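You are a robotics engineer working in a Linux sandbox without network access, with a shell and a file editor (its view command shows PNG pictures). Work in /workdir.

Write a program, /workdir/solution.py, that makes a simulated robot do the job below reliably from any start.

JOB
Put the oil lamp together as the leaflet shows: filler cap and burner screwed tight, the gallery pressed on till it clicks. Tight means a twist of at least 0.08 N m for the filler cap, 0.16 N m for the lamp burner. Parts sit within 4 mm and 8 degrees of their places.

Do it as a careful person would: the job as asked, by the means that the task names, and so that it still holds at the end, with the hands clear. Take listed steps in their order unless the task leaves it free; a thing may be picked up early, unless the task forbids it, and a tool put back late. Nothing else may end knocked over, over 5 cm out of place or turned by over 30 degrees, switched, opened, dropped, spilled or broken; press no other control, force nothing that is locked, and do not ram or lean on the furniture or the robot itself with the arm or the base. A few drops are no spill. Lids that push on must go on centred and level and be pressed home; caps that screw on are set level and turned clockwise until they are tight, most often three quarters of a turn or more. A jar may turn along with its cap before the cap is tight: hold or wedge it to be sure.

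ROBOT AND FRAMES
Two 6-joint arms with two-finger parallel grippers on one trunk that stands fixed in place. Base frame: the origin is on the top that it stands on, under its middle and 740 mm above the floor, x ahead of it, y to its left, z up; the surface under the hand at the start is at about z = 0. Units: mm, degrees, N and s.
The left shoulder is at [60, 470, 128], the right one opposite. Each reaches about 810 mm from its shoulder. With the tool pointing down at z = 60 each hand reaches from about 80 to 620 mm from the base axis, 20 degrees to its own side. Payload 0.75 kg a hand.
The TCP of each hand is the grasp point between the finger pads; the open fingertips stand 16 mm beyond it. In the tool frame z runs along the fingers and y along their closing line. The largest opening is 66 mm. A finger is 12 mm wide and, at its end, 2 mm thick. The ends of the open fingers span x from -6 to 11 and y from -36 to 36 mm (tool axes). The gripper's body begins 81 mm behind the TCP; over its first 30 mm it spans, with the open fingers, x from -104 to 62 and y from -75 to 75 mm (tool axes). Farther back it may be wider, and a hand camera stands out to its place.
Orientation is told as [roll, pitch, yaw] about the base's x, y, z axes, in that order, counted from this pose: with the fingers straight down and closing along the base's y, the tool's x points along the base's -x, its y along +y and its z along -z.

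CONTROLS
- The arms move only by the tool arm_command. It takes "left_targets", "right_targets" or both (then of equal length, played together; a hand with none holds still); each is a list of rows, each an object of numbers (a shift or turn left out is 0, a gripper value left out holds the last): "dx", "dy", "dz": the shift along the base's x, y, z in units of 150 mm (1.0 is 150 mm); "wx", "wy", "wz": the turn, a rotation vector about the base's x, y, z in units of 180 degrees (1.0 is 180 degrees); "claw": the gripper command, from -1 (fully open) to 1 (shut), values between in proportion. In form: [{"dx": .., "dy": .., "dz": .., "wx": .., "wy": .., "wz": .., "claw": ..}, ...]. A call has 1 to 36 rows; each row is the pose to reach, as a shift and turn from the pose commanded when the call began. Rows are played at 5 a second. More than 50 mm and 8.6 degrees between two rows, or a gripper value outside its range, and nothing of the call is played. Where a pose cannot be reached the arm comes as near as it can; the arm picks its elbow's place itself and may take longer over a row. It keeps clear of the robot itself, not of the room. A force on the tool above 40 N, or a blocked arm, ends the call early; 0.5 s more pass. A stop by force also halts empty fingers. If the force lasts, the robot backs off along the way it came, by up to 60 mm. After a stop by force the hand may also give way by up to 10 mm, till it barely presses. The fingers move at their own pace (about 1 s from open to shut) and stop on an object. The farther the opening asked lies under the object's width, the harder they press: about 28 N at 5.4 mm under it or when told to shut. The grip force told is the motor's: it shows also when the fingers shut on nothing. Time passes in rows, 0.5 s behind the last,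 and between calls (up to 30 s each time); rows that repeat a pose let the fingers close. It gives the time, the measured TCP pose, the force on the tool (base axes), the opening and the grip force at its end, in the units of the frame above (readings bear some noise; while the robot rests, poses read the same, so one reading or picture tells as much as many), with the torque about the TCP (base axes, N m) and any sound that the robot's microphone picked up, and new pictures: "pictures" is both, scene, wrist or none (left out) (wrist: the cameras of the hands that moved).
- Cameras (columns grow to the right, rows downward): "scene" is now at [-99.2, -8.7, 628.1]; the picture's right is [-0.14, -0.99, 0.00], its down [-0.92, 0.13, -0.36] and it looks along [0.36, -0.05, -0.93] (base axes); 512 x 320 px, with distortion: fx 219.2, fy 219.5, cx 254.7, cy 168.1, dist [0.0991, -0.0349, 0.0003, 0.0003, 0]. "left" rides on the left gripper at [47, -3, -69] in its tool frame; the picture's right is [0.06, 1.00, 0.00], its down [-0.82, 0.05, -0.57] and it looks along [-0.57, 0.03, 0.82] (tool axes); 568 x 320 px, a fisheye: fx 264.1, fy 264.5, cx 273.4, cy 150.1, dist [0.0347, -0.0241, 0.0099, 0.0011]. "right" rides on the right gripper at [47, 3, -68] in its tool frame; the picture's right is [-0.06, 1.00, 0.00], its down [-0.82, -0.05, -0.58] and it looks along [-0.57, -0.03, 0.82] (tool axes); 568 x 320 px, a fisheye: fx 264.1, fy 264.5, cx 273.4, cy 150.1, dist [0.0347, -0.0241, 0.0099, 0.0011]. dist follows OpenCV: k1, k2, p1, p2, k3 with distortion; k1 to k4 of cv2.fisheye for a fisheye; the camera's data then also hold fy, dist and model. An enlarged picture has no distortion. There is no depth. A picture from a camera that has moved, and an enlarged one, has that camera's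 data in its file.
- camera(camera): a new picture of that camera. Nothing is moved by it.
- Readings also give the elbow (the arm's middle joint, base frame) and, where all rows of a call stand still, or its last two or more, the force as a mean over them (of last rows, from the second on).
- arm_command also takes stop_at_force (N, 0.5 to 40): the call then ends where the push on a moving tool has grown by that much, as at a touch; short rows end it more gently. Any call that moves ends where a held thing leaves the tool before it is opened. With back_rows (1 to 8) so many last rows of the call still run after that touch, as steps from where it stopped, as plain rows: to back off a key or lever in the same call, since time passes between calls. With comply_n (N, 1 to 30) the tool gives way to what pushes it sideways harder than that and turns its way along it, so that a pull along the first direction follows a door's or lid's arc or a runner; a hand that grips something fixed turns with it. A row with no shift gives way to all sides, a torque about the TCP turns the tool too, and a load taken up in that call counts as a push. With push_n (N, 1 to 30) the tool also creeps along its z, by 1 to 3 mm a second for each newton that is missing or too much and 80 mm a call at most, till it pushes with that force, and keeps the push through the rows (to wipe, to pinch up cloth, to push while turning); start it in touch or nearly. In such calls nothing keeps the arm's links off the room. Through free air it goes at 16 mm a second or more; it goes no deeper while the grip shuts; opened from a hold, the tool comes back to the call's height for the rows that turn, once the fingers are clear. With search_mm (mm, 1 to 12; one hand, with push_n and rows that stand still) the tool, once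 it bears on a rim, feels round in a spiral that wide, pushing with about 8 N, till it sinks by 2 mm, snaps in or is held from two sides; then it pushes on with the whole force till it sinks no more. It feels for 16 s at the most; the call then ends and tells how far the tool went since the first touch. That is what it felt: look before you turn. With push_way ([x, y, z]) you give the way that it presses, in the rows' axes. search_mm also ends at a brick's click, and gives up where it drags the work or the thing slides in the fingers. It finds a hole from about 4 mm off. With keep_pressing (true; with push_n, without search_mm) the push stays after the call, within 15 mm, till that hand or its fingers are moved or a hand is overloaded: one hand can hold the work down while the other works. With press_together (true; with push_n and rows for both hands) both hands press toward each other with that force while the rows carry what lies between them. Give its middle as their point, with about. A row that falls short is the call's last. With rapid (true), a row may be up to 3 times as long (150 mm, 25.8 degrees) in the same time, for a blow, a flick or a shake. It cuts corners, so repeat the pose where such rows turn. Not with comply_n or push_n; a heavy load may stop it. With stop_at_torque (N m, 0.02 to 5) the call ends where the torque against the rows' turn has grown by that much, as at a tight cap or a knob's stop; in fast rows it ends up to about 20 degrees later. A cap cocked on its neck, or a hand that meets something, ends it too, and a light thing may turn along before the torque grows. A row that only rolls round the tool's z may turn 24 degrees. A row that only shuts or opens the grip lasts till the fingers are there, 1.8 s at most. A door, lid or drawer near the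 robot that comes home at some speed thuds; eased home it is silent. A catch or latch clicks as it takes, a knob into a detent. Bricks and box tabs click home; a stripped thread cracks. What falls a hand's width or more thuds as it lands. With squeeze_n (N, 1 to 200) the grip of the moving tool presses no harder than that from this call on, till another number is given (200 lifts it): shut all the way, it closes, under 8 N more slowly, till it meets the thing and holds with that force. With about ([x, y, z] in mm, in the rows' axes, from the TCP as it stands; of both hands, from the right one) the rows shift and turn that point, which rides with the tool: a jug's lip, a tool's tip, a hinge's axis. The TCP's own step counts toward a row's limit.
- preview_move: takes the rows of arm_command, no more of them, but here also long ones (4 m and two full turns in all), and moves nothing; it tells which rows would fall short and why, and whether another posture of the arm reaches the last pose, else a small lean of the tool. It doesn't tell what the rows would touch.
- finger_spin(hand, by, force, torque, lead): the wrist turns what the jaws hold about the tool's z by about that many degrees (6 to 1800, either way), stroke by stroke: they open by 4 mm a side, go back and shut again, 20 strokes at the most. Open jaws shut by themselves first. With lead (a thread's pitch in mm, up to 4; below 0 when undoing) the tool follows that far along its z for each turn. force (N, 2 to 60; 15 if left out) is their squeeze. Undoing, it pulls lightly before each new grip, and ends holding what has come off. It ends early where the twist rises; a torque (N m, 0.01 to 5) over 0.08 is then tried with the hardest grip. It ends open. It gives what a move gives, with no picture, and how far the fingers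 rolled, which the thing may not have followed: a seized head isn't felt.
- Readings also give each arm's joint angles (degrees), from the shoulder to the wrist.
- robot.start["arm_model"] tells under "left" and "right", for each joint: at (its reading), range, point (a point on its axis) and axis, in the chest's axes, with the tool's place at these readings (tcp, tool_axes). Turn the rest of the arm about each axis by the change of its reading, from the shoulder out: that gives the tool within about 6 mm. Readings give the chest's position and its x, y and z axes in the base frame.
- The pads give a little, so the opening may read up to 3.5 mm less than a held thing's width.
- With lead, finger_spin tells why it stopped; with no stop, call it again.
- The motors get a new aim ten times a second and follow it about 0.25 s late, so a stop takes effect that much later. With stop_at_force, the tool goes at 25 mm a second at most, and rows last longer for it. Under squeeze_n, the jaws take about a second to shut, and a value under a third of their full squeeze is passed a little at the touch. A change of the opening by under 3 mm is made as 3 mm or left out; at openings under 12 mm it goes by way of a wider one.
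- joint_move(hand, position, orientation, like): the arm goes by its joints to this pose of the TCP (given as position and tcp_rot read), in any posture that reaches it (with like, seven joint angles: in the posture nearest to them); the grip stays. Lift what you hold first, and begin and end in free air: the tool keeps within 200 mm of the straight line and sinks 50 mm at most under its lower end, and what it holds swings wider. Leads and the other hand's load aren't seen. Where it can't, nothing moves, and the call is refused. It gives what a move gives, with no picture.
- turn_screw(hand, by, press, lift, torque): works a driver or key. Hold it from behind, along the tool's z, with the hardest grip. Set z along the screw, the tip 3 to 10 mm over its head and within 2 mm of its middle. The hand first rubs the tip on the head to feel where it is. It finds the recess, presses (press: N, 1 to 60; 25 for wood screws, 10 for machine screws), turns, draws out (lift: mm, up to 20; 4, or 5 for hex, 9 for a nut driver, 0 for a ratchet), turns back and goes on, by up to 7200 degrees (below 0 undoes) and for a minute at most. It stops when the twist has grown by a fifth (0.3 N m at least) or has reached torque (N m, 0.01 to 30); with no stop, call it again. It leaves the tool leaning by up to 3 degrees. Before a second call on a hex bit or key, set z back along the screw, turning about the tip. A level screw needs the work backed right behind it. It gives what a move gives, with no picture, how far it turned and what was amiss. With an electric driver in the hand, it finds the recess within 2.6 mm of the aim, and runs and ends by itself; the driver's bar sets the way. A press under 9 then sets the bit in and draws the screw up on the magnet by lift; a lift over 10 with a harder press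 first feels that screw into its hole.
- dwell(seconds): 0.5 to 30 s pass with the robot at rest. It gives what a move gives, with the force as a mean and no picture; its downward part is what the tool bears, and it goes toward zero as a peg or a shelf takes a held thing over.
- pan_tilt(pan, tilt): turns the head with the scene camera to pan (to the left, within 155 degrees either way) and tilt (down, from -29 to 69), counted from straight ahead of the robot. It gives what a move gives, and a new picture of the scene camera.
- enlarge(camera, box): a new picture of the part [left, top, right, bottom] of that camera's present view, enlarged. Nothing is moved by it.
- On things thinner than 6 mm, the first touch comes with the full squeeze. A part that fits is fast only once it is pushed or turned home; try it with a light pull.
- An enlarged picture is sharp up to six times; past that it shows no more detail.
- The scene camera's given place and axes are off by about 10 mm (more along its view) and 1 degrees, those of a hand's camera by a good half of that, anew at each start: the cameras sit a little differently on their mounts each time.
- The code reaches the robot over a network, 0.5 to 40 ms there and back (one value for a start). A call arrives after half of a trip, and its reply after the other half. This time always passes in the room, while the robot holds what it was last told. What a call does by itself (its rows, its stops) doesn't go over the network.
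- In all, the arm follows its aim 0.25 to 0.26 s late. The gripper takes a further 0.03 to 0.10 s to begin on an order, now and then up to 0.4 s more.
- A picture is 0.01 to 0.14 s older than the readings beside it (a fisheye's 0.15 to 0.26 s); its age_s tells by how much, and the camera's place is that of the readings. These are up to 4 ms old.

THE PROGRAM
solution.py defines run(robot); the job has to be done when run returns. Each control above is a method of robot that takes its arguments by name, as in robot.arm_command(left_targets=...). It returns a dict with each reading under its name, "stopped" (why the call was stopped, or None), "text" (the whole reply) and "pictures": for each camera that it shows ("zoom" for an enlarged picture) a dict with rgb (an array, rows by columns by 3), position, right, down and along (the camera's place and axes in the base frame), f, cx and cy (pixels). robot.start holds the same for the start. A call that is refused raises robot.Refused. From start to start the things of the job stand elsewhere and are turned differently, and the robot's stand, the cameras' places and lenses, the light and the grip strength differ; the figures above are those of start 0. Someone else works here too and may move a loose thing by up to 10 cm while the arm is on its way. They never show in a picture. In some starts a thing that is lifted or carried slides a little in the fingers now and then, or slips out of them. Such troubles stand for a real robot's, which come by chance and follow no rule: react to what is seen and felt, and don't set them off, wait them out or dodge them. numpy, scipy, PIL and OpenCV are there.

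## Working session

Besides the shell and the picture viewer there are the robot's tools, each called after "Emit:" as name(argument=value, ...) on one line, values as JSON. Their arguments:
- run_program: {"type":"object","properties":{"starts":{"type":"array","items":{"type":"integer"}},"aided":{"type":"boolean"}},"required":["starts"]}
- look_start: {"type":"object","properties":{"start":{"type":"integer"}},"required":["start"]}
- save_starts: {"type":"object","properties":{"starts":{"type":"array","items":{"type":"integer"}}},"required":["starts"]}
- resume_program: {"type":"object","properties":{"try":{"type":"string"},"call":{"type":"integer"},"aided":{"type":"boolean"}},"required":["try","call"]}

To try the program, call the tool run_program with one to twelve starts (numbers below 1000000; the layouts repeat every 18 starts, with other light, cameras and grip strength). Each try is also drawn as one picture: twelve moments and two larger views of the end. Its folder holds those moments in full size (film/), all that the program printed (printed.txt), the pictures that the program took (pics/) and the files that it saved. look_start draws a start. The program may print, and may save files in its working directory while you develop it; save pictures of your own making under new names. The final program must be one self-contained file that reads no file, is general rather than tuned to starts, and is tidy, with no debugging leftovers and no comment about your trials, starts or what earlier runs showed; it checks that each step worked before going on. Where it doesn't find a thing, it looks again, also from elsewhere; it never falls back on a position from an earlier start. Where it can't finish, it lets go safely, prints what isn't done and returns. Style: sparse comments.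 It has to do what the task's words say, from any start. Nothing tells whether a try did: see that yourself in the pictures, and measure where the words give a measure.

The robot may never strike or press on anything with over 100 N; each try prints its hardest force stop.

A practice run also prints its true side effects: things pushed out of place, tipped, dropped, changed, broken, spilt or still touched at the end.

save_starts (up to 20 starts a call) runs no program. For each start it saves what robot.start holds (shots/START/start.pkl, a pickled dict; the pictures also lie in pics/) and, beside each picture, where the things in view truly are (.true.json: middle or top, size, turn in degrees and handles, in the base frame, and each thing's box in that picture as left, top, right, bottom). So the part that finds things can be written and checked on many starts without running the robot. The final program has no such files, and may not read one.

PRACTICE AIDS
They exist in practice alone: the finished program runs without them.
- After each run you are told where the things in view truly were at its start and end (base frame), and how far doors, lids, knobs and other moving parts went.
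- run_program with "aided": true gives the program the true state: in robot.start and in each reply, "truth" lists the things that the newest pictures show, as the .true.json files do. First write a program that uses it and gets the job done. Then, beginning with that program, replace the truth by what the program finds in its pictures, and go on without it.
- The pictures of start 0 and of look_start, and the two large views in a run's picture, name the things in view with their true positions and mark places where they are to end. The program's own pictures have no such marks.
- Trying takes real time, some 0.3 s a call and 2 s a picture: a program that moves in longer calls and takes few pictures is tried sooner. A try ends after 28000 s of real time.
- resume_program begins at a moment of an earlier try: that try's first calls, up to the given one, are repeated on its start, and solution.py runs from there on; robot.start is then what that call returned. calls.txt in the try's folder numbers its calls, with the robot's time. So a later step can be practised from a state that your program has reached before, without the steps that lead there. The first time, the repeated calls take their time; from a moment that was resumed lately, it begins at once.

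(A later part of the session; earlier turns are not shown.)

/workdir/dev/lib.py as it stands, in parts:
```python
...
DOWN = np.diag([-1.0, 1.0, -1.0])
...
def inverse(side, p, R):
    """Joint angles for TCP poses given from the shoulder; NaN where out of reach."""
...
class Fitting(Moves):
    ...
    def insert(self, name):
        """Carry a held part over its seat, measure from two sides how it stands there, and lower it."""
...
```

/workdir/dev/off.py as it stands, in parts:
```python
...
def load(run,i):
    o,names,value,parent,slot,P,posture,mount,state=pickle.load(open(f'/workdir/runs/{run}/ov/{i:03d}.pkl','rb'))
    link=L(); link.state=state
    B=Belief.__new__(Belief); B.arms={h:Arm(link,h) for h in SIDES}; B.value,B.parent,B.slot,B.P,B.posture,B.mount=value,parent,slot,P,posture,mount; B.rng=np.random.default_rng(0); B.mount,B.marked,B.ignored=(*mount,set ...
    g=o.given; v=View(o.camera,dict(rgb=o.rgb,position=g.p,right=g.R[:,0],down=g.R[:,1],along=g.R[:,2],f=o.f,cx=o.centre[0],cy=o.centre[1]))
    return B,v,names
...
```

```bash
cd /workdir && cat src/65_find.py src/70_moves.py
```

```text
# ---------------------------------------------------------------- knowing the table

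UNSEEN = {"parts": (Pose((300, 0, 80)), np.array([600, 420, 80])),
          "behind": (Pose((650, 200, 130)), np.array([150, 300, 135]))}
LEAFLET_LEAN, LEAFLET_HEIGHT, WALL_BEHIND = 27.0, 297.0, 198.0

# Where a hand goes to search: first behind the mast and under the arms, where the head cannot see.
LOOKOUTS = [np.array([x, side * y, 0.0]) for x, y in ((-100, 110), (280, 420), (150, 170), (400, 170))
            for side in (1, -1)]


class Finding(Hands):
    def __init__(self, robot):
        super().__init__(robot)
        self.landmarks = {}

    @property
    def missing(self):
        return [name for name in SHAPES if name not in self.belief.value]

    def span(self, hand, point):
        return norm((point - self.belief.value[hand + " base"].p)[:2])

    def landmark(self, name, height):
        given, rays = self.landmarks[name]
        return on_level(self.belief.eye("scene", given), rays, height)

    def furnish(self):
        """Place block, leaflet and wall from where the head saw them."""
        furniture = self.room.furniture = {}
        if "block" in self.landmarks:
            furniture["block"] = Pose(self.landmark("block", 10)), np.array([24, 24, 11])
        if "leaflet" in self.landmarks:
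            foot = self.landmark("leaflet", 0)
            slope, x = np.polyfit(foot[:, 1], foot[:, 0], 1)
            left, right = foot[:, 1].max(), foot[:, 1].min()
            frame = Pose((x + slope * (left + right) / 2, (left + right) / 2, 0), about(2, -np.degrees(slope)))
            half = np.array([60, (left - right) / 2 + 8, LEAFLET_HEIGHT / 2 + 10])
            furniture["leaflet"] = frame @ Pose(R=about(1, LEAFLET_LEAN)) @ Pose(half * [1, 0, 1] - [3, 0, 15]), half
            furniture["wall"] = Pose(frame.p + X * (WALL_BEHIND + 500)), np.array([500, 2000, 2000])

    def overview(self, pan):
        self.turn_head(pan, 69)
        view = stitch([self.picture("scene", (u, v), 0.39) for u in (-0.37, 0.37) for v in (-0.5, -0.05, 0.4)])
        if pan:
            self.turn_head(0, 69)
        return view

    def scan(self, view):
        """A picture's maps, with the leaflet, the wall and the known parts taken out."""
        B = self.belief
        self.pose("left")
        scan = Scan(view, B.eye(view.camera, view.given))
        if view.camera == "scene":
            foot = scan.leaflet()
            if foot is not None:
                self.landmarks.setdefault("leaflet", (view.given, view.rays(foot)))
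        self.furnish()
        ground = scan.ground(np.dstack(np.meshgrid(*(np.arange(4, n, 8) for n in view.size))))
        sight = ground + (scan.eye.p - ground) * np.linspace(0.005, 1, 30)[:, None, None, None] ** 1.5
        for name in self.room.furniture.keys() - {"block"}:
            blocked = (box_distance(self.room.furniture[name], sight) < 0).any(0)
            scan.blank(cv2.resize(blocked.astype(np.uint8), tuple(view.size)) > 0)
        for name in B.parts:
            if (scan.eye.inv @ B.pose(name).p)[2] > HEIGHT[name]:
                scan.explain(name, B.pose(name))
        return scan

    def identify(self, view, tipped):
        """Find the missing parts in a picture; the large ones first, as they set the camera right."""
        B, scan = self.belief, self.scan(view)
        large = [name for name in self.missing if name in ("stand", "shade")]
        for names in (large, [name for name in self.missing if name not in large] + ["block"]):
            found = scan.find(names, tipped)
            block = found.pop("block", None)
            if block and block.score > 1.3 and view.camera == "scene":
                self.landmarks.setdefault("block", (view.given, view.rays(scan.pixels(block.pose @ (Z * 10)))))
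            for name, find in found.items():
                B.spot(view, name, find.pose)
            shares = self.observe(view) if found else {}
            for name in found:
                if shares.get(name, 0) < (0.48 if name == "chimney" else 0.6):
                    B.forget(name)
            scan.eye = B.eye(view.camera, view.given)
        self.furnish()

    def hand_views(self, points, distance):
        """Pictures from steeply above these points, each by the nearer hand if it can."""
        for point in points:
            for hand in sorted(SIDES, key=lambda hand: self.span(hand, point)):
                self.park(OTHER[hand])
                if self.viewpoint(hand, point, distance, lambda s: np.where(s[:, 2] < -0.7, -2 * s[:, 2], -99)):
                    yield self.picture_of(hand, [point], 0.6 * distance)
                    break

    def look_round(self, near):
        """Pictures to search, from ever farther afield."""
        for point in near:
            yield self.picture_of("scene", [point + Z * 30], 150)
        self.park_both()
        if near:
            yield self.overview(0)
        yield from self.hand_views(near + LOOKOUTS, 340)
        self.park_both()
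        yield from map(self.overview, (0, 60, -60))
        glimpsed = [self.belief.last_seen[name] for name in self.missing if name in self.belief.last_seen]
        yield from self.hand_views([point + 70 * heading(a) for point in glimpsed for a in (0, 120, 240)], 340)

    def locate(self, near=(), fallen=False):
        """Find the missing parts. One that may have fallen is looked at again from close by, to tell how it lies."""
        B, names = self.belief, self.missing
        for view in self.look_round(list(near)) if names else ():
            self.identify(view, names if fallen else ["burner"])
            if not self.missing:
                break
        if self.missing:
            raise Trouble(f"cannot find the {' or the '.join(self.missing)}")
        for name in names if fallen else ():
            pose = self.pose(name)
            for view in self.hand_views([pose @ (Z * HEIGHT[name] / 2)], 180 + HEIGHT[name]):
                B.forget(name)
                self.identify(view, [name])
                if self.missing:
                    B.put(name, pose, [8, 8, 0.5, 1, 1, 5])

    def follow_lamp(self):
        """Find the half-built lamp again after it has been moved."""
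        B = self.belief
        B.doubt("stand", [45, 45, 0, 0, 0, 0])
        view = self.picture_of("scene", [self.pose("stand").p], 190)
        if max(self.observe(view, [name for name in B.parts if B.on_lamp(name)]).values(), default=0) < 0.5:
            raise Trouble("cannot see the lamp")

    def refresh(self):
        """Check from the head that the loose things are still in place, and find those that are not."""
        B = self.belief
        poses = {name: self.pose(name) for name in B.parts if B.parent[name] is None}
        view = self.picture_of("scene", [pose @ (Z * z) for pose in poses.values() for z in (0, 60)], 90)
        scan = Scan(view, self.eye("scene"))
        moved = [name for name, pose in poses.items()
                 if scan.bare_share(name, pose) > (0.6 if STUFF[name] == "pale" else 0.25)
                 and (name != "chimney" or self.look("scene", name).get(name, 1) < 0.5)]
        for name in moved:
            if name == "stand" and B.on_lamp("font"):
                self.follow_lamp()
            else:
                B.forget(name)
                self.locate([poses[name].p])
        if "block" in self.landmarks and scan.bare_share("block", Pose(self.landmark("block", 10) - 10 * Z)) > 0.5:
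            del self.landmarks["block"]
            self.identify(self.overview(0), ())
        return bool(moved)

    def mark(self, name):
        """Learn how the font's filler or the ring's spokes are turned."""
        B = self.belief
        for camera in ("scene", *SIDES):
            if name in B.marked:
                return
            if camera in SIDES:
                self.park(OTHER[camera])
                if not self.viewpoint(camera, self.pose(name) @ (Z * HEIGHT[name]), 220, lambda s: -s[:, 2]):
                    continue
            view = self.picture_of(camera, self.pose(name) @ part_balls(name)[:, :3], 20)
            if self.observe(view).get(name, 0) > 0.5:
                B.find_mark(view, name)
        if name not in B.marked:
            raise Trouble(f"cannot see how the {name} is turned")


# ---------------------------------------------------------------- picking up and putting down

Plan = namedtuple("Plan", "hand grip target")
YAWS = np.arange(-180, 180, 15.0)
STAND_OFF, LIFT = 55.0, 30.0
RAISING_TILTS = (66, 62, 70, 58, 50, 44, -44, -50, -54)
TIPPING_TILTS = (-135, -128, -140, -120, 135, 128)


def hold(name, tilt):
    return FROM_THE_FOOT.get(name, GRIPS[name]) if abs(tilt) > 100 else GRIPS[name]


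def grip_pose(name, yaw, tilt):
    """The tool's pose in the frame of the part that it holds."""
    R, grip = tool_axes(yaw, tilt), hold(name, tilt)
    cos, sin = heading(tilt)[:2]
    corner = (14.5 - grip.depth) * (max(cos, 0) - 1) + max(8.3 * sin, -3 * sin)
    return Pose(Z * (grip.height + corner) - R @ (Z * grip.depth), R)


def backed(tool, distance):
    return tool.shifted(-distance * tool.axis)


def loose_opening(name, tilt=0):
    return min(FULL_OPEN, hold(name, tilt).width + 14) if name in GRIPS else 0.0


def spun(pose):
    return [pose @ Pose(R=about(2, yaw)) for yaw in YAWS]


def laid_out(name, pose, spots):
    """A lying pose, moved to the first of these spots and turned every way."""
    middle = pose @ (Z * GRIPS[name].height) * [1, 1, 0]
    return [pose.turned(about(2, yaw), middle).shifted(spot - middle) for spot in spots[:20] for yaw in YAWS[::2]]


def indifferent(plan):
    return 0.0


class Moves(Finding):
    def seat(self, name):
        return self.pose(SEATS[name].on) @ Pose(SEATS[name].at)

    def lying(self, name):
        return 30 < angle(self.pose(name).axis, Z) < 150

    def inverted(self, name):
        return angle(self.pose(name).axis, Z) >= 150

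    def merits(self, hand, name, tools, rise, tilt=0):
        """How well the hand can come and go along its fingers at these poses, and rise from them."""
        p, R = np.array([t.p for t in tools]), np.array([t.R for t in tools])
        stops = [p, p - R[..., 2] * STAND_OFF / 2, p - R[..., 2] * STAND_OFF, p + Z * rise]
        q = np.array([self.belief.joints(hand, at, R) for at in stops])
        room = slack(q).min(0)
        room[~(np.ptp(q, axis=0).max(1) < 70)] = -99
        clear = np.full(len(p), -99.0)
        if (room > 3).any():
            clear[room > 3] = np.min([self.room.clearance(hand, each[room > 3], loose_opening(name, tilt), skip=[name],
                                                          tips=False, alone=True) for each in q], 0)
        stretch = np.nan_to_num(q[..., 2].min(0))
        merit = room.clip(0, 20) / 20 + clear.clip(0, 20) / 10 + stretch.clip(0, 55) / 30
        return np.where(clear > 3, merit, -np.inf)

    def grips(self, name, part, tilt):
        yaws = np.arange(-180, 180, 60.0) if name == "ring" else YAWS
        if 30 < angle(part.axis, Z) < 150:
            yaws = bearing(part.R.T @ Z) + np.array([0, 180, 14, -14, 166, -166])
        return [grip_pose(name, yaw, tilt) for yaw in yaws]

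    def reach(self, hand, name, part, tilts, rise=LIFT):
        """The merit of the best grip on a part at this pose."""
        return max(self.merits(hand, name, [part @ grip for grip in self.grips(name, part, tilt)], rise).max()
                   for tilt in tilts)

    def handiest(self, name, grips, liking=indifferent):
        """The hand, and the one of these poses on a part, that suit best."""
        part, found = self.pose(name), []
        for hand, arm in self.arms.items():
            for grip, merit in zip(grips, self.merits(hand, name, [part @ grip for grip in grips], 0)):
                if merit > -np.inf:
                    plan = Plan(hand, grip, part)
                    found.append((merit + liking(plan) - np.abs(self.joints(hand, part @ grip) - arm.q).max() / 300, plan))
        if not found:
            raise Trouble(f"no way to reach the {name}")
        return max(found, key=lambda f: f[0])[1]

    def plans(self, name, targets, rise, tilts, liking):
        """Ways to take a part to one of the targets, the best first."""
        part, found = self.pose(name), []
        for hand in SIDES if targets else ():
            for rank, tilt in enumerate(tilts):
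                grips = self.grips(name, part, tilt)
                take = self.merits(hand, name, [part @ grip for grip in grips], LIFT, tilt)
                if take.max() == -np.inf:
                    continue
                ends = [target @ grip for target in targets for grip in self.grips(name, target, tilt)]
                put = self.merits(hand, name, ends, rise, tilt)
                starts = {i: self.joints(hand, part @ grips[i]) for i in np.argsort(-take)[:12] if take[i] > -np.inf}
                goals = {j: self.joints(hand, ends[j]) for j in np.argsort(-put)[:24] if put[j] > -np.inf}
                for i, j in product(starts, goals):
                    plan = Plan(hand, grips[i], ends[j] @ grips[i].inv)
                    turn = np.abs(goals[j] - starts[i]).max()
                    found.append((take[i] + put[j] + liking(plan) - 0.25 * rank - turn / 300, plan))
        return [plan for _, plan in sorted(found, key=lambda f: -f[0])]

    def choose(self, name, targets, rise, tilts, liking=indifferent):
        """The best plan with a clear way for the load."""
        part = self.pose(name)
        for plan in self.plans(name, targets, rise, tilts, liking)[:30]:
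            start, goal = (self.joints(plan.hand, (pose @ plan.grip).shifted(Z * up))
                           for pose, up in ((part, LIFT), (plan.target, rise)))
            load = [(name, plan.grip.inv)]
            if self.room.route(plan.hand, start, goal, GRIPS[name].width, load, alone=True) is not None:
                return plan
        return None

    def sight(self, hand, name):
        """Look at a part that the hand is about to touch."""
        B, before = self.belief, self.pose(name)
        loose, turn = "stand" if B.on_lamp(name) else name, 3 * self.lying(name)
        B.doubt(loose, [1, 1, 0, 0, 0, 0] if B.on_lamp(name) else [2, 2, 0, 0, 0, turn])
        view = self.picture_of(hand, before @ part_balls(name)[:, :3], 20)
        if self.observe_anew(view, B.parts, name, [14, 14, turn, 3 * turn, 3 * turn, 4 * turn]).get(name, 0) < 0.45:
            if not B.on_lamp(name):
                B.forget(name)
            raise Trouble(f"the {name} is not where it was")
        if norm(self.pose(name).p - before.p) > 12:
            raise Trouble(f"the {name} has shifted")

    def reach_for(self, name, plan, opening, run_up=18):
        """Bring the hand to a short way before its place on a part. Returns that place."""
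        hand = plan.hand
        self.park(OTHER[hand])
        self.travel(hand, backed(self.pose(name) @ plan.grip, STAND_OFF), FULL_OPEN)
        if not self.belief.on_lamp(name) and self.refresh():
            raise Trouble("things have been moved")
        self.sight(hand, name)
        goal = self.pose(name) @ plan.grip
        self.approach(hand, goal, goal.axis, run_up, opening=opening)
        self.sight(hand, name)
        return self.pose(name) @ plan.grip

    def close_on(self, hand, name):
        B, arm = self.belief, self.arms[hand]
        arm.settle(0.0, squeeze_n=200)
        self.origin = self.pose(name)
        held = self.pose(hand).inv @ self.origin
        grip = hold(name, angle(held.axis, -Z))
        if abs(arm.opening + 1.5 - grip.width) > 3.5:
            raise Trouble(f"the fingers missed the {name}")
        middle = held @ (Z * grip.height)
        held = held.turned(swing(held.axis, held.axis * [1, 0, 1]), middle).shifted(-middle * Y)
        B.put(name, held, spread(held, middle, [0.8, 0.4, 0.8], [0.6, 0.8, 0.8]), hand)

    def grasp(self, name, plan):
        goal = self.reach_for(name, plan, loose_opening(name, angle(plan.grip.axis, -Z)))
        if self.creep(plan.hand, goal, goal.axis) > 4:
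            raise Trouble(f"the fingers caught on the way to the {name}")
        self.close_on(plan.hand, name)

    def take(self, name, plan):
        self.grasp(name, plan)
        self.arms[plan.hand].load = GRIPS[name].mass
        self.glide(plan.hand, self.pose(plan.hand).shifted(Z * LIFT), 8)
        self.check_grip(plan.hand, name)

    def grips_still(self, hand, name):
        return self.arms[hand].opening > GRIPS[name].width - 8

    def check_grip(self, hand, name):
        if not self.grips_still(hand, name):
            raise Trouble(f"the {name} slipped out")

    def look_at_held(self, view, name, names):
        """Update from a picture, allowing for the part having slid or swung in the fingers."""
        B = self.belief
        held = B.value[name]
        pinch = held @ (Z * hold(name, angle(held.axis, -Z)).height)
        B.doubt(name, spread(held, pinch, [0.8, 0.2, 0.8], [0.4, 1.5, 0.4]))
        return self.observe_anew(view, names, name, spread(held, pinch, [4, 0.4, 4], [1, 7, 1])).get(name, 0)

    def carry(self, name, targets, rise, liking=indifferent):
        """Carry a held part to hover over the target that suits its grip best. Returns that target."""
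        hand, grip = self.belief.parent[name], self.belief.value[name].inv
        arm = self.arms[hand]
        goals = [self.joints(hand, (target @ grip).shifted(Z * rise)) for target in targets]
        merit = self.merits(hand, name, [target @ grip for target in targets], rise)
        for i in np.flatnonzero(merit > -np.inf):
            merit[i] += liking(Plan(hand, grip, targets[i])) - np.abs(goals[i] - arm.q).max() / 300
        for i in np.argsort(-merit)[:min(12, (merit > -np.inf).sum())]:
            if self.room.route(hand, arm.q, goals[i], arm.opening, self.carried(hand)) is not None:
                self.travel(hand, goals[i])
                self.check_grip(hand, name)
                return targets[i]
        raise Trouble(f"no way to carry the {name}")

    def over(self, name, target, height):
        """The tool's pose that holds the part at this height over the target, unturned."""
        part = self.pose(name)
        return Pose(target.p + Z * height, swing(part.axis, target.axis) @ part.R) @ self.belief.value[name].inv

    def gap(self, name, target):
        """Sideways miss, height and tilt of a part against the target."""
        local = target.inv @ self.pose(name)
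        return norm(local.p[:2]), local.p[2], angle(local.axis, Z)

    def let_go(self, hand):
        self.arms[hand].settle(min(FULL_OPEN, self.arms[hand].opening + 15))
        self.arms[hand].load = 0.0

    def back_off(self, hand):
        self.glide(hand, backed(self.pose(hand), STAND_OFF), 8)

    def set_down(self, name, targets):
        B, hand = self.belief, self.belief.parent[name]
        target = self.carry(name, targets, LIFT)
        self.look_at_held(self.picture_of(hand, self.pose(name) @ part_balls(name)[:, :3]), name, B.parts)
        self.approach(hand, self.over(name, target, 0), -Z, 8)
        self.creep(hand, self.over(name, target, -2.5), -Z, B.value[name].p)
        self.check_grip(hand, name)
        pose = self.pose(name)
        self.let_go(hand)
        B.put(name, Pose(np.r_[pose.p[:2], target.p[2]], swing(pose.axis, target.axis) @ pose.R),
              [2, 2, 0.5, 1, 1, 4] if self.lying(name) else [1.5, 1.5, 0.01, 0.01, 0.01, 2])
        self.back_off(hand)

    def spots(self, name):
        """Bare places on the table, the roomy and near ones first."""
        grid = np.array([(x, y, 0) for x in range(90, 540, 30) for y in range(-330, 331, 30)], float)
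        free = self.room.free(grid, name) - RADIUS[name]
        order = np.argsort(np.linalg.norm(grid - self.pose(name).p, axis=1) / 12 - free.clip(0, 70))
        found = []
        for spot in grid[order[free[order] > 25]]:
            if all(norm(spot - other) > 50 for other in found):
                found.append(spot)
        return found

    def put_aside(self, name):
        """Stand a held part on the table, or else put it back where it was taken from."""
        try:
            self.set_down(name, [pose for spot in self.spots(name)[:8] for pose in spun(Pose(spot))])
        except Trouble:
            if not self.belief.holder(name) or not self.grips_still(self.belief.holder(name), name):
                raise
            self.set_down(name, [self.origin])

    def relay(self, name, tilts, rise):
        """Bring a part one step nearer to standing where a hand can take it to its seat."""
        part, spots = self.pose(name), self.spots(name)
        hands = [hand for hand in SIDES if self.reach(hand, name, self.seat(name), tilts, rise) > -np.inf]
        if not hands:
            raise Trouble(f"no hand reaches the {name}'s place")
        ways = [([Pose(spot) for spot in spots], RAISING_TILTS if self.lying(name) else LEANS, hands, tilts[:1])]
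        if self.inverted(name):
            ways = [(laid_out(name, rest, spots), TIPPING_TILTS, SIDES, (62, 46)) for rest in rests(name)
                    if abs(rest.axis[2]) < 0.6]
        elif self.lying(name):
            lying = laid_out(name, part, spots)
            turning = angle(part.axis, Z) + np.array([-10, 0, -20, 10, -30, 20, 30, -40, 40, 50])
            ways.append((lying, turning, SIDES, (62, 46)))
            if all(self.reach(hand, name, part, turning[:1]) <= 3 for hand in SIDES):
                ways.append((lying, turning, SIDES, turning[:1]))
        for poses, now, hands, then in ways:
            suited = (pose for pose in poses if any(self.reach(hand, name, pose, then) > 3 for hand in hands))
            for batch in iter(lambda: list(islice(suited, 12)), []):
                plan = self.choose(name, batch, LIFT, now)
                if plan is not None:
                    self.take(name, plan)
                    return self.set_down(name, spun(plan.target) if plan.target.axis[2] > 0.99 else [plan.target])
        raise Trouble(f"no way to take the {name}")
```

```bash
cd /workdir && cat src/75_fit.py src/80_job.py dev/go.py dev/drop.py build.py
```

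```text
# ---------------------------------------------------------------- fitting and screwing

Screw = namedtuple("Screw", "twist press")
SCREWS = {"cap": Screw(0.08, 3), "burner": Screw(0.16, 12)}
WRIST_DRAG = 0.05
FINGERTIP = np.array([3.5, 0, 14.5])


class Fitting(Moves):
    def liking(self, name):
        """What else speaks for a plan: room to turn a screw, or a filler that is easy to get at."""
        def winding(plan):
            return min(SIDES[plan.hand] * self.joints(plan.hand, plan.target @ plan.grip)[5], 0) / 100

        def filler(plan):
            at = plan.target @ np.array(SEATS["cap"].at)
            return -min(max(self.span(hand, at), 460) / 30 + detour[hand] for hand in SIDES)

        if name == "font":
            detour = {hand: 2 * (self.reach(hand, "cap", self.pose("cap"), (0,)) == -np.inf) for hand in SIDES}
            return filler
        return winding if name in SCREWS else indifferent

    def fetch(self, name):
        """Pick a part up so that it can go on its seat."""
        tilts, rise = (0,) if name in SCREWS else GRIPS[name].tilts, SEATS[name].clear + 20
        for _ in range(5):
            self.refresh()
            now = tilts
            if self.lying(name) or self.inverted(name):
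                now = () if self.inverted(name) or name in SCREWS or name in MARKS else RAISING_TILTS[::-1]
            elif name in MARKS:
                self.mark(name)
            plan = self.choose(name, [self.seat(name)], rise, now, self.liking(name))
            if plan is not None:
                return self.take(name, plan)
            self.relay(name, tilts, rise)
        raise Trouble(f"no way to take the {name}")

    def look_at_joint(self, camera, name):
        """Enlarge the place where a part meets its seat. Returns the share of the part's edges found."""
        B, part, seat = self.belief, self.pose(name), self.seat(name)
        radius = 30 if name == "ring" else RADIUS[name]
        rim = np.array([radius * heading(a) for a in range(0, 360, 30)])
        points = np.vstack([part @ rim, part @ (rim + Z * min(HEIGHT[name], 60)), seat @ (rim - Z * 5)])
        B.doubt("stand", [0.3, 0.3, 0, 0, 0, 0])
        if B.on_lamp("font"):
            B.doubt("font", [0.3, 0.3, 0, 0, 0, 0.3])
        view, names = self.picture_of(camera, points, 14), [n for n in B.parts if n == name or B.on_lamp(n)]
        if name == "chimney" and camera == B.holder(name):
            # Seen end on, the glass has no edges that can be told from the lamp's behind it.
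            return self.observe(view, [n for n in names if n != name]).get("gallery", 0)
        if B.holder(name):
            return self.look_at_held(view, name, names)
        return self.observe(view, names).get(name, 0)

    def watch(self, hand, name):
        """Bring the free hand to see the joint from the side that the working hand's camera judges worst."""
        other, point = OTHER[hand], self.seat(name) @ (Z * (SEATS[name].entry + 8))
        ray = unit((point - self.eye(hand).p) * [1, 1, 0])
        return self.viewpoint(other, point, 140 + RADIUS[name], lambda s: s[:, 2] + np.abs(np.cross(s, ray)[:, 2]))

    def insert(self, name):
        """Carry a held part over its seat, measure from two sides how it stands there, and lower it."""
        hand, seat = self.belief.parent[name], SEATS[name]
        self.park(OTHER[hand])
        self.carry(name, spun(self.seat(name)), seat.clear + 20, self.liking(name))
        self.look_at_joint(hand, name)
        cameras = (hand, OTHER[hand]) if self.watch(hand, name) else (hand,)

        def measure():
            self.check_grip(hand, name)
            if max([self.look_at_joint(camera, name) for camera in cameras]) < 0.4:
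                raise Trouble(f"cannot make out the {name} in the fingers")

        for height in sorted({seat.clear, seat.entry}, reverse=True):
            self.approach(hand, self.over(name, self.seat(name), height), -Z, 12)
            measure()
        self.creep(hand, self.over(name, self.seat(name), -3), -Z, self.belief.value[name].p)
        measure()
        if self.gap(name, self.seat(name))[1] > seat.rest:
            raise Trouble(f"the {name} caught on the way down")

    def release(self, hand, name):
        """Let go of a part that sits on its seat."""
        local = self.pose(SEATS[name].on).inv @ self.pose(name)
        self.let_go(hand)
        at = np.r_[SEATS[name].at[:2], local.p[2]]
        self.belief.put(name, Pose(at, swing(local.axis, Z) @ local.R), [0.2, 0.2, 1, 0.3, 0.3, 1], SEATS[name].on)

    def twist(self, hand):
        return -float(self.arms[hand].reading("torque") @ self.arms[hand].pose.axis)

    def roll_room(self, hand, name):
        """How far the wrist is free to roll clockwise, and back."""
        arm = self.arms[hand]
        room = []
        for way in (-arm.side, arm.side):
            q = arm.q + np.arange(5, 350, 5.0)[:, None] * way * np.eye(6)[5]
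            free = (np.abs(q[:, 5]) < 167) & (
                self.room.clearance(hand, q, loose_opening(name), skip=[name], tips=False) > 3)
            room.append(5.0 * np.argmin(free))
        return room

    def regrip(self, hand, name):
        """Open, roll back, and take the part again on its axis."""
        arm = self.arms[hand]
        self.release(hand, name)
        self.park(OTHER[hand])
        back = self.roll_room(hand, name)[1]
        for _ in range(2 if back else 0):
            arm.roll(-back / 2, 20)
        grip = grip_pose(name, bearing(-(self.pose(name).inv @ self.pose(hand)).R[:, 0]), 0)
        self.approach(hand, self.pose(name) @ grip, -Z, 8)
        if self.look_at_joint(hand, name) < 0.35:
            raise Trouble(f"the {name} is not on its thread")
        self.creep(hand, self.pose(name) @ grip, -Z)
        self.close_on(hand, name)

    def press(self, hand, force):
        arm, step = self.arms[hand], 0.5
        for _ in range(10):
            arm.send([np.r_[-Z * step, 0, 0, 0]] * 5)
            missing = force - arm.reading("wrist_force")[2]
            if missing < 1:
                return
            step = np.clip(missing / 1.5, 1, 5)

    def stroke(self, hand, name):
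        """Turn the held part clockwise as far as the wrist goes. Returns whether its twist rose."""
        arm, span = self.arms[hand], self.roll_room(hand, name)[0] - 25
        for _ in range(2 if span > 0 else 0):
            self.press(hand, SCREWS[name].press)
            stopped = arm.roll(span / 2, 8, stop_at_torque=0.12)
            if stopped:
                return "torque" in stopped
        return False

    def tighten(self, hand, name, extra):
        """Turn on in small plain steps, since a stop lets the wrist spring back. Returns the twist borne."""
        arm, screw, most = self.arms[hand], SCREWS[name], 0.0
        self.press(hand, screw.press + extra)
        start = arm.pose.p
        for _ in range(5):
            arm.roll(5, 2.5)
            self.link.call("dwell", seconds=0.5)
            most = max(most, self.twist(hand) - WRIST_DRAG)
            if most > screw.twist + 0.07 or norm((arm.pose.p - start)[:2]) > 2.5:
                break
            if arm.reading("wrist_force")[2] < screw.press + extra - 3:
                self.press(hand, screw.press + extra)
        print(f"The {name} bore a twist of {most:.2f} N m.")
        return most

    def screw(self, name):
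        """Screw a part on, till it has borne its twist in two grips running. Returns the hand."""
        B = self.belief
        if not B.holder(name):
            self.grasp(name, self.handiest(name, self.grips(name, self.pose(name), 0), self.liking(name)))
        hand, firm, weak = B.parent[name], 0, 0
        self.arms[hand].load = 0.0
        if name == "burner":
            B.ignored.add("cap")
            B.marked.discard("font")
        try:
            if angle(self.pose(hand).axis, -Z) > 3 or norm(B.value[name].p[:2]) > 2.5:
                self.regrip(hand, name)
            for _ in range(16):
                if firm or self.stroke(hand, name):
                    bore = self.tighten(hand, name, min(2 * weak, 6)) > SCREWS[name].twist + (0.04 if weak < 3 else 0.01)
                    firm, weak = (firm + 1, weak) if bore else (0, weak + 1)
                if firm == 2:
                    return hand
                self.regrip(hand, name)
            raise Trouble(f"the {name} does not get tight")
        finally:
            if B.holder(name):
                self.release(hand, name)

    def snap(self, name):
        """Press the gallery down by its inner shoulder with both fingertips, till it clicks. Returns the hand."""
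        shoulder = Z * SEATS["chimney"].at[2]
        grips = [Pose(shoulder - R @ FINGERTIP, R) for yaw in YAWS for tilt in (0, 12) for R in [tool_axes(yaw, tilt)]]
        plan = self.handiest(name, grips, lambda plan: -angle(plan.grip.axis, -Z) / 15)
        hand, arm = plan.hand, self.arms[plan.hand]
        goal = self.reach_for(name, plan, 27.5, 34)
        if self.creep(hand, goal.shifted(-3 * Z), -Z, FINGERTIP) > 7:
            raise Trouble(f"the fingertips caught on the way into the {name}")
        for _ in range(16):
            if "snap" in self.link.heard or arm.reading("wrist_force")[2] > 36 or arm.send([np.r_[-3 * Z, 0, 0, 0]]):
                break
        arm.settle()
        return hand


# ---------------------------------------------------------------- the job

UPRIGHT_REACH = 550.0


class Job(Fitting):
    def get_bearings(self):
        """Find the parts, and learn from them how arms and cameras truly stand."""
        self.room.furniture = UNSEEN
        self.park_both()
        for pan in (0, 25, -25):
            if len(self.missing) > 2 or "leaflet" not in self.landmarks:
                self.identify(self.overview(pan), ["burner"])
        if len(self.belief.parts) < 4:
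            raise Trouble("cannot find the parts")
        for hand in SIDES:
            self.park(OTHER[hand])
            self.calibrate(hand)
            self.furnish()
        self.locate()

    def draw_stand_near(self):
        """Screwing needs an upright hand over the lamp; if none reaches that far, draw the stand a little nearer."""
        def far(point):
            return min(self.span(hand, point) for hand in SIDES)

        self.refresh()
        stand = self.pose("stand")
        spots = np.array([stand.p + r * heading(a) for r in (0, 20, 30, 40) for a in YAWS])
        goal = min(spots[self.room.free(spots, "stand") > RADIUS["stand"] + 10], key=far, default=stand.p)
        if far(stand.p) < UPRIGHT_REACH or far(goal) > far(stand.p) - 10:
            return
        way = unit(goal - stand.p)
        hooks = [stand.inv @ Pose(stand.p + 48 * way + 30 * Z, tool_axes(bearing(way) + yaw)) for yaw in (90, -90)]
        plan = self.handiest("stand", hooks)
        hand, hook = plan.hand, self.reach_for("stand", plan, 0.0)
        self.creep(hand, hook, -Z)
        self.creep(hand, hook.shifted(goal - stand.p + 14 * way), way, push=15)
        self.belief.value["stand"] = Pose(goal, stand.R)
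        self.belief.doubt("stand", [6, 6, 0, 0, 0, 0])
        self.glide(hand, self.pose(hand).shifted(-8 * way), 4)
        self.back_off(hand)
        self.look("scene", "stand")

    def check_seat(self, hand, name):
        """See that a part which has been let go sits in its place."""
        B, seat = self.belief, SEATS[name]
        placed = Pose(seat.at, B.value[name].R)
        B.put(name, placed, [0.7, 0.7, 1.5, 1.5, 1.5, 1], seat.on)
        view = self.picture_of(hand, self.pose(name) @ part_balls(name)[:, :3], 20)
        names = [n for n in B.parts if B.on_lamp(n)]
        share = self.observe_anew(view, names, name, [4, 4, 8, 5, 5, 0]).get(name, 0)
        miss, height, tilt = self.gap(name, self.seat(name))
        if share < 0.4:
            B.forget(name)
            raise Trouble(f"the {name} is not on the lamp")
        if miss > 3 or abs(height) > 3 or tilt > 6:
            B.put(name, self.pose(name), [1, 1, 1, 2, 2, 1])
            raise Trouble(f"the {name} sits {miss:.0f} mm aside, {height:.0f} mm high and {tilt:.0f} degrees askew")
        B.put(name, placed, [0.3, 0.3, 0.3, 0.2, 0.2, 1], seat.on)

    def attempt(self, name, holds):
        """Take a part on from wherever it has got to."""
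        B = self.belief
        self.locate([B.last_seen[name] for name in self.missing], fallen=True)
        if holds >= 2:
            self.put_aside(name)
        if B.parent[name] is None:
            self.fetch(name)
        hand = B.holder(name)
        if hand:
            self.link.heard = ""
            self.insert(name)
            if name not in SCREWS:
                self.release(hand, name)
                self.back_off(hand)
        if name in SCREWS:
            hand = self.screw(name)
            self.back_off(hand)
        if name == "gallery" and "snap" not in self.link.heard:
            hand = self.snap(name)
            self.back_off(hand)
            if "snap" not in self.link.heard:
                raise Trouble("the gallery did not click")
        self.check_seat(hand or "scene", name)

    def withdraw(self, hand):
        """Get a hand out of a tight place: up with what it holds, else open and back along its fingers."""
        B, arm = self.belief, self.arms[hand]
        arm.settle()
        for name, _ in self.carried(hand):
            if self.grips_still(hand, name):
                miss, height, _ = self.gap(name, self.seat(name))
                rise = SEATS[name].clear + 15 - height if miss < 30 else LIFT - self.pose(name).p[2]
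                if rise > 2:
                    self.glide(hand, self.pose(hand).shifted(Z * rise), 6)
                return
            B.forget(name)
            arm.load = 0.0
        if arm.reading("finger_force") > 5:
            arm.settle(min(FULL_OPEN, arm.opening + 16))
        if self.room.clearance(hand, arm.q, arm.opening)[0] < 20 or self.pose(hand).p[2] < 60:
            self.back_off(hand)

    def recover(self):
        for hand in SIDES:
            try:
                self.withdraw(hand)
            except Trouble as trouble:
                print(f"The {hand} hand could not draw back: {trouble}.")

    def persist(self, step, tries):
        for left in reversed(range(tries)):
            try:
                return step()
            except Trouble as trouble:
                if not left:
                    raise
                print(f"Trying again: {trouble}.")
                self.recover()

    def mount(self, name):
        holds = 0

        def step():
            nonlocal holds
            holds = holds % 2 + 1 if name in self.belief.value and self.belief.holder(name) else 0
            self.attempt(name, holds)

        self.persist(step, 8)
        print(f"The {name} is on.")

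    def leave(self):
        """Put down whatever is held, and take the hands away."""
        self.recover()
        for hand in SIDES:
            for name, _ in self.carried(hand):
                try:
                    self.put_aside(name)
                except Trouble as trouble:
                    print(f"The {name} could not be put aside: {trouble}.")
        self.persist(self.park_both, 2)

    def assemble(self):
        left = list(SEATS)
        try:
            self.persist(self.get_bearings, 2)
            self.persist(self.draw_stand_near, 3)
            while left:
                self.mount(left[0])
                left.pop(0)
        except Trouble as trouble:
            print(f"Giving up: {trouble}.")
        finally:
            print(f"Not put on: {', '.join(left)}." if left else "The lamp is put together.")
            try:
                self.leave()
            except Trouble as trouble:
                print(f"The hands could not be taken away: {trouble}.")


def run(robot):
    Job(robot).assemble()
from harness import *
import traceback
class Go(make(Job)):
    def note(s,*a): print('#',*a,file=s.link.robot.f,flush=True)
    def cmp(s,n):
        t=s.link.robot.truth.get(n)
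        if not t or n not in s.belief.value or not s.aided: return ''
        return f"truth {t['centre']} t{t['tilt']} {t['foot_top_z']} est {s.pose(n)@(Z*HEIGHT[n]/2)}"
    def mount(s,n):
        s.quiet_ck(n); t=time.time(); s.note('mount',n)
        super().mount(n); print(f'   [{s.link.robot.n}] {time.time()-t:.0f}s',s.cmp(n),flush=True)
    def quiet_ck(s,name):
        spy=s.link.robot; s.link.robot=None
        pickle.dump((s.__dict__,spy.n,spy.truth),open(f'ck_{name}.pkl','wb')); s.link.robot=spy
    def grasp(s,n,plan):
        print(f'   [{s.link.robot.n}] grasp {n} {plan.hand} {angle(plan.grip.axis,-Z):.0f}',flush=True); s.note('grasp',n); super().grasp(n,plan)
    def recover(s):
        s.note('recover',s.nov,traceback.format_exc()[-900:].replace('\n',' | ')); print(f'   [{s.link.robot.n}] ov{s.nov}'); super().recover()
    def get_bearings(s):
        t=time.time(); super().get_bearings(); print(f'   [{s.link.robot.n}] bearings {time.time()-t:.0f}s',flush=True)
        if s.aided: print('   errs',{n[:3]:np.round((s.pose(n)@(Z*HEIGHT[n]/2)-s.link.robot.truth[n]['centre'])[:2]).tolist() for n in SHAPES})
    def look_at_joint(s,c,n):
        r=super().look_at_joint(c,n); s.note('joint',n,c,np.array(s.gap(n,s.seat(n))),s.cmp(n)); return r
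def go(robot):
    J=Go(Spy(robot)); J.aided=bool(robot.start.get('truth')); t=time.time(); J.assemble(); print(f'total {time.time()-t:.0f}s, robot {J.link.state["time"]}, calls {J.link.robot.n}')
def again(robot,path,names):
    J=Go.resume(robot,path); J.aided=bool(robot.start.get('truth'))
    try:
        for n in names: J.mount(n)
    finally: J.leave()
from go import *
ABS=dict(font=10,cap=54,burner=62,ring=86,wick=106,spreader=112,gallery=96,chimney=109,shade=89)
class Drop(Go):
    def seat(s,n): return Pose(s.pose('stand').p+Z*ABS[n])
    def tr(s,n):
        s.link.call('camera',camera='scene'); t=s.link.robot.truth[n]; return t
    def get(s,n):
        def step():
            s.locate([s.belief.last_seen[m] for m in s.missing],fallen=True)
            if n in s.belief.value and not s.belief.holder(n):
                t=s.link.robot.truth[n]; p=s.pose(n); print(f"      truth {t['centre']} t{t['tilt']} est {p@(Z*HEIGHT[n]/2)} t{angle(p.axis,Z):.0f} ov{s.nov}")
                s.fetch(n)
        s.persist(step,5)
    def drop(s,n,rng):
        h=s.belief.parent[n]; a=s.arms[h]; grip=s.belief.value[n].inv
        if n not in('chimney','shade') or 1:
            for tg in sorted(spun(s.seat(n)),key=lambda tg:np.nan_to_num(np.abs(s.joints(h,(tg@grip).shifted(Z*(SEATS[n].clear+20)))-a.q).max(),nan=999)):
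                path=s.room.route(h,a.q,s.joints(h,(tg@grip).shifted(Z*(SEATS[n].clear+20))),a.opening,s.carried(h))
                if path is not None: break
        rows=a.paced(path,26); pts=(s.belief.value[h+' base']@links(a.side,rows)[0])
        ok=np.flatnonzero(np.linalg.norm((pts-s.pose('stand').p)[:,:2],axis=1)>130+RADIUS[n]); k=max(1,int(ok.max()*rng.uniform(.4,1))) if len(ok) else 1
        a.play(rows[:k],hold=0); p=s.pose(n); t0=s.tr(n)
        a.play(rows[k:k+2],hold=3,opening=66); a.settle(0.0); 
        t=s.tr(n); print(f"DROP {n} from {p.p} t{angle(p.axis,Z):.0f} -> {t['centre']} t{t['tilt']} {t['foot_top_z']} [{s.link.robot.n}]",flush=True)
        s.recover()
def drops(robot,names):
    J=Drop(Spy(robot)); J.aided=True; rng=np.random.default_rng(int(abs(robot.start['left_position'][0])*10))
    J.persist(J.get_bearings,2)
    for n in names:
        try:
            J.get(n); J.drop(n,rng); J.get(n)
            J.put_aside(n); t=J.tr(n); print(f"   OK {n} t{t['tilt']} [{J.link.robot.n}]",flush=True)
        except Trouble as e:
            print('   FAIL',n,e,J.link.robot.n,J.nov); J.recover()
            try: J.leave()
            except Trouble as e: print('   leave',e); return
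            for m in J.missing: t=J.tr(m); print('   lost',m,t['centre'],t['tilt']); J.belief.put(m,Pose(np.r_[t['centre'][:2],0]),[5,5,1,1,1,1]); J.belief.ignored.add(m)
import glob,sys
src=''.join(open(f).read() for f in sorted(glob.glob('/workdir/src/*.py')))
open('/workdir/dev/lib.py','w').write(src)
if len(sys.argv)>1: open('/workdir/solution.py','w').write(src)
```

```bash
cd /workdir && cat dev/log.py && python3 dev/log.py 040_start0 212 232 | cut -c1-260; cat dev/harness.py; cat dev/fakeall.sh
```

```text
import sys,re,numpy as np
from scipy.spatial.transform import Rotation
run,lo,hi=sys.argv[1],int(sys.argv[2]),int(sys.argv[3]); n=0; flt=sys.argv[4] if len(sys.argv)>4 else ''
for l in open(f'/workdir/runs/{run}/calls.log'):
    m=re.match(r'(\d+) ',l)
    if m: n=int(m[1])
    if lo<=n<=hi:
        l=l.rstrip().replace("arm_command {'left_targets': ",'L').replace("arm_command {'right_targets': ",'R').replace(', ',',').replace('[]','').replace("'",'').replace('; the commanded pose is now the measured one','')
        if 'enlarge' in l: continue
        if re.search(flt,l): print(l[:230])
212 camera {camera: scene}
# grasp gallery
214 R18} 256.9 [213.3,-394.1,82.4] [-2.4,-0.8,-108.6] F [0.3,1.6,4.0] T [-0.08,0.19,0.01] o 66.0 0.0 
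   ov39 right f843 gal94
217 R11} 259.9 [210.0,-392.5,43.2] [-2.3,-0.8,-108.6] F [-0.6,1.3,4.9] T [-0.13,0.14,0.03] o 66.0 0.0 
   ov40 right f665 gal93
219 R1} 260.9 [210.4,-394.6,40.7] [-2.8,-1.2,-108.9] F [-0.6,0.4,2.8] T [-0.09,0.16,0.03] o 66.0 0.1 
220 R1} 261.6 [210.5,-394.7,40.6] [-2.8,-1.1,-109.0] F [-0.6,1.2,3.7] T [-0.12,0.17,0.02] o 66.0 0.0 
221 R1} 262.3 [210.5,-394.7,40.5] [-2.8,-1.1,-109.0] F [-1.2,0.9,3.2] T [-0.1,0.15,-0.01] o 66.0 0.0 
222 R1} 263.1 [210.4,-394.8,40.4] [-2.8,-1.1,-109.0] F [-0.8,0.2,2.4] T [-0.12,0.17,0.03] o 66.0 0.1 
223 R1} 263.8 [210.4,-394.8,40.4] [-2.8,-1.2,-109.0] F [-1.3,0.3,2.6] T [-0.13,0.14,0.05] o 66.0 0.1 
224 R1} 264.5 [210.3,-394.9,40.3] [-2.9,-1.2,-109.0] F [-1.2,0.3,2.8] T [-0.09,0.11,0.0] o 66.0 0.1 
225 R1} 265.2 [210.3,-394.9,40.2] [-2.9,-1.2,-109.0] F [-1.4,0.2,3.9] T [-0.13,0.13,0.03] o 66.0 0.0 
226 R1} 266.0 [210.2,-394.9,40.2] [-2.9,-1.2,-109.0] F [-1.4,1.0,3.0] T [-0.13,0.09,0.02] o 66.0 0.1 
227 R1} 266.7 [210.4,-394.8,40.0] [-2.9,-1.2,-109.0] F [-1.7,0.1,3.1] T [-0.07,0.15,0.04] o 66.0 0.0 
# recover 40 ck (most recent call last): |   File "/workdir/dev/lib.py",line 2133,in persist |     return step() |   File "/workdir/dev/drop.py",line 12,in step |     s.fetch(n) |     ~~~~~~~^^^ |   File "/workdir/dev/lib.py",line
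228 L1} 267.4 [207.4,457.2,271.3] [-1.0,-1.1,-1.8] F [0.1,0.4,-2.5] T [-0.07,-0.17,-0.03] o 66.0 0.0 
229 R1} 268.1 [205.1,-396.8,52.4] [-4.3,-2.4,-109.1] F [1.2,1.4,-5.2] T [0.04,-0.12,0.05] o 66.0 0.0 
230 R11} 270.9 [204.6,-397.6,122.9] [-5.2,-2.9,-109.3] F [0.1,0.4,-4.7] T [0.07,-0.16,-0.04] o 66.0 0.1 
# grasp gallery
232 R7} 273.2 [211.8,-393.6,81.6] [-2.2,-1.4,-123.4] F [0.9,-0.5,3.9] T [-0.01,0.19,0.0] o 66.0 0.0 
import sys,os,pickle,time,copy
import lib
from lib import *
np.set_printoptions(precision=1,suppress=True,linewidth=200)
class Spy:
    def __init__(s,robot,n=0):
        s.r=robot; s.start=robot.start; s.Refused=robot.Refused; s.n=n; s.truth={}; s.note(robot.start); s.f=open('calls.log','w'); s.last=robot.start
    def note(s,r):
        for t in r.get('truth') or []: s.truth[t['name'].split()[-1]]=t
    def __getattr__(s,name):
        def call(**k):
            r=getattr(s.r,name)(**k); s.note(r)
            s.n+=1
            h=k.get('hand') or ('left' if 'left_targets' in k else 'right' if 'right_targets' in k else None)
            o={a:(len(b) if 'targets' in a else b) for a,b in k.items() if a!='box'}
            extra=[l for l in r['text'].split('\n') if not l.startswith(('left_','right_','left joints','right joints','chest','head pan','time:','pictures','truth')) and l.strip()] if 'time' in r else ''
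            if name=='dwell': extra=[f'{a[0]} F{r[a+"_wrist_force"][2]} T{r[a+"_torque"][2]}' for a in ('left','right')]
            print(s.n,name,o,*([r['time'],r[h+'_position'],r[h+'_tcp_rot'],'F',r[h+'_wrist_force'],'T',r[h+'_torque'],'o',r[h+'_opening'],r[h+'_finger_force']] if h else []),extra,file=s.f,flush=True)
            s.extra=extra
            if extra and name!='dwell' and 'torque grew' not in extra[0]: print('   >>',s.n,name,' | '.join(extra)[:400])
            return r
        return call
_play=Arm.play
def play(s,path,*a,**k):
    b,l=s.q,s.lead.copy(); r=_play(s,path,*a,**k)
    if not r and not k.get('touching'): pickle.dump((s.name,b,l,np.array(path),s.q,s.lead.copy(),s.load),open('moves.pkl','ab'))
    return r
Arm.play=play
def overlay(B,v,names,shares):
    im=v.rgb.copy(); eye=B.eye(v.camera,v.given)
    for n in names:
        P,T=B.outline(v,n,7)
        for p in v.pixels((eye.inv@B.pose(n))@P): cv2.circle(im,tuple(np.round(p*8).astype(int)),7,(255,0,255) if shares.get(n,0)>=.4 else (255,0,0),-1,cv2.LINE_AA,3)
    cv2.putText(im,' '.join(f'{a[:3]}{b*100:.0f}' for a,b in shares.items()),(2,14),0,.45,(255,255,0))
    return im
def make(Base):
  class Dev(Base):
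    nov=0; keep=True
    def observe(s,v,names=None,**k):
        B=s.belief; os.makedirs('ov',exist_ok=True); s.nov+=1
        if s.keep:
            o=copy.copy(v); del o.layers,o.tint; o._grain=None; o._blurred={}
            pickle.dump((o,names,dict(B.value),dict(B.parent),dict(B.slot),B.P.copy(),dict(B.posture),(B.mount,set(B.marked),set(B.ignored)),{a:b for a,b in s.link.state.items() if a!='pictures'}),open(f'ov/{s.nov:03d}.pkl','wb'))
        sh=super().observe(v,names,**k)
        cv2.imwrite(f'ov/{s.nov:03d}.jpg',overlay(B,v,B.parts if names is None else names,sh)[...,::-1])
        print(f'   ov{s.nov} {v.camera} f{v.f:.0f}',' '.join(f'{a[:3]}{b*100:.0f}' for a,b in sh.items()),file=s.link.robot.f,flush=True)
        return sh
    def from_truth(s,head=102):
        T=s.link.robot.truth
        for n in SHAPES:
            if n in T and n!='burner': s.belief.put(n,Pose(np.r_[T[n]['centre'][:2],0]),[1,1,.01,.01,.01,.01])
        t=T['block']; s.room.furniture.append((Pose(t['centre'],about(2,t['yaw'])),np.array(t['size'])/2))
        t=T['leaflet']; s.room.furniture.append((Pose(t['centre'],about(2,t['yaw'])),np.array(t['size'])/2))
        t=T['burner']; R=about(2,head)@about(1,t['tilt']); s.belief.put('burner',Pose(np.array(t['centre'])-34*R[:,2],R),[3,3,1,1,1,5])
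    def say(s,h,tag=''):
        a=s.arms[h]; p=s.pose(h); print(f'[{s.link.robot.n}] {tag}',p.p,'tilt %.1f'%angle(p.axis,-Z),'F',a.reading('wrist_force'),'T',a.reading('torque').round(2).tolist(),'o',a.opening,a.reading('finger_force'))
    def true(s,*names):
        r=s.link.call('camera',camera='scene'); T=s.link.robot.truth
        for n in names:
            t=T[n]; est=''
            if n in s.belief.value: p=s.pose(n); est=f"est {p@(Z*HEIGHT[n]/2)} tilt {angle(p.axis,Z):.1f}"
            print('   truth',n,t['centre'],'yaw',t['yaw'],'tilt',t['tilt'],t['foot_top_z'],est)
    def checkpoint(s,name):
        spy=s.link.robot; s.link.robot=None
        pickle.dump((s.__dict__,spy.n,spy.truth),open(f'ck_{name}.pkl','wb')); s.link.robot=spy; print('CHECKPOINT',name,'call',spy.n,'time',s.link.state['time'])
    @classmethod
    def resume(c,robot,path):
        s=c.__new__(c); d,n,T=pickle.load(open('/workdir/runs/'+path,'rb')); s.__dict__.update(d); s.link.robot=Spy(robot,n); s.link.robot.truth={**T,**s.link.robot.truth}
        s.link.state.update({k:v for k,v in robot.start.items() if k!='pictures'})
        for a in s.arms.values():
            if 'aim' not in a.__dict__: a.aim=forward(a.side,a.q+a.give(a.q)[0]+a.__dict__.pop('lead'))
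        return s
  return Dev
export OMP_NUM_THREADS=1 OPENBLAS_NUM_THREADS=1; cd /workdir
(timeout 280 python3 dev/fake.py $1 0 1 2 3 4 5 6 7 8 > /tmp/f1 2>&1 & timeout 280 python3 dev/fake.py $1 9 10 11 12 13 14 15 16 17 > /tmp/f2 2>&1; wait); cat /tmp/f1 /tmp/f2 | cut -c1-260
```

```bash
cd /workdir && python3 dev/log.py 040_start0 232 250 | cut -c1-200; python3 - <<'E'
import sys; sys.path.insert(0,'dev')
from lib import *
np.set_printoptions(precision=1,suppress=True)
for p,r in (([210.4,-394.8,40.0],[-2.9,-1.2,-109]),([210.4,-394.8,25.0],[-2.9,-1.2,-123.4])):
    R=Rotation.from_euler('xyz',r,degrees=True).as_matrix()@DOWN
    print(inverse(-1,np.array(p)-[60,-470,128],R))
import pickle
s=pickle.load(open('shots/0/start.pkl','rb')); print(s['arm_model']['right']['range'])
E
sed -n '219,229p' runs/040_start0/calls.txt | cut -c1-300
```

```text
232 R7} 273.2 [211.8,-393.6,81.6] [-2.2,-1.4,-123.4] F [0.9,-0.5,3.9] T [-0.01,0.19,0.0] o 66.0 0.0 
   ov41 right f839 gal94
235 R11} 276.3 [211.5,-393.9,43.8] [-2.0,-1.7,-123.9] F [-1.5,0.1,4.0] T [-0.13,0.13,0.04] o 66.0 0.1 
   ov42 right f662 gal91
237 R1} 277.2 [212.6,-394.0,42.1] [-1.9,-1.6,-123.9] F [-0.2,1.2,5.2] T [-0.07,0.15,-0.04] o 66.0 0.1 
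238 R1} 278.0 [211.9,-394.7,40.6] [-1.9,-1.6,-123.9] F [0.5,0.3,4.0] T [-0.11,0.14,0.0] o 66.0 0.0 
239 R1} 278.7 [211.5,-394.3,37.6] [-2.1,-1.3,-123.3] F [0.6,0.7,4.1] T [-0.13,0.13,0.03] o 66.0 0.0 
240 R1} 279.4 [211.4,-395.1,36.3] [-2.0,-1.1,-123.5] F [1.6,1.5,4.0] T [-0.09,0.15,-0.01] o 66.0 0.1 
241 R1} 280.2 [210.6,-395.5,33.1] [-2.3,-1.9,-124.0] F [-1.7,-1.2,3.3] T [-0.02,0.2,-0.01] o 66.0 0.0 
242 R1} 280.9 [211.9,-395.1,31.3] [-2.3,-1.9,-124.1] F [-1.0,0.3,4.3] T [-0.07,0.19,-0.06] o 66.0 0.1 
243 R1} 281.6 [213.3,-395.0,30.2] [-1.9,-1.5,-123.9] F [0.9,-0.5,4.1] T [-0.02,0.16,-0.09] o 66.0 0.1 
244 R1} 282.3 [212.4,-395.3,27.9] [-1.9,-1.5,-123.8] F [2.0,-0.7,4.4] T [-0.05,0.19,-0.07] o 66.0 0.1 
245 R1} 283.1 [211.9,-394.0,26.7] [-1.9,-1.5,-123.6] F [0.0,-0.6,4.8] T [-0.04,0.22,0.01] o 66.0 0.0 
246 R2,squeeze_n: 200} 284.5 [211.0,-394.0,25.9] [-2.1,-1.6,-123.4] F [2.3,0.8,0.5] T [-0.13,0.15,0.03] o 50.4 27.8 
247 R8} 286.6 [210.4,-394.0,55.6] [-2.3,-1.7,-123.3] F [0.7,0.4,-7.0] T [0.16,-0.14,-0.01] o 50.4 28.0 
248 R10} 289.2 [290.0,-223.4,124.5] [-1.7,0.3,-54.1] F [-4.4,-4.8,-3.2] T [0.14,-0.09,-0.04] o 50.4 27.7 
249 camera {camera: scene}
250 R5} 290.8 [290.9,-174.4,140.6] [-1.6,1.3,-38.1] F [-5.4,-7.7,-2.6] T [0.17,-0.05,0.06] o 65.4 0.0 [heard: thud]
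[ 25.2 -21.6 150.7   1.4  53.8 133.3]
[ 24.4 -18.9 152.4   2.4  49.1 146.2]
[[-175.0, 175.0], [-104.0, 70.0], [0.0, 0.0], [2.0, 178.0], [-175.0, 175.0], [-105.0, 126.0], [-175.0, 175.0]]
219 260.9 s arm_command
220 261.6 s arm_command
221 262.3 s arm_command
222 263.1 s arm_command
223 263.8 s arm_command
224 264.5 s arm_command
225 265.2 s arm_command
226 266.0 s arm_command
227 266.7 s arm_command
228 267.4 s arm_command
229 268.1 s arm_command
```

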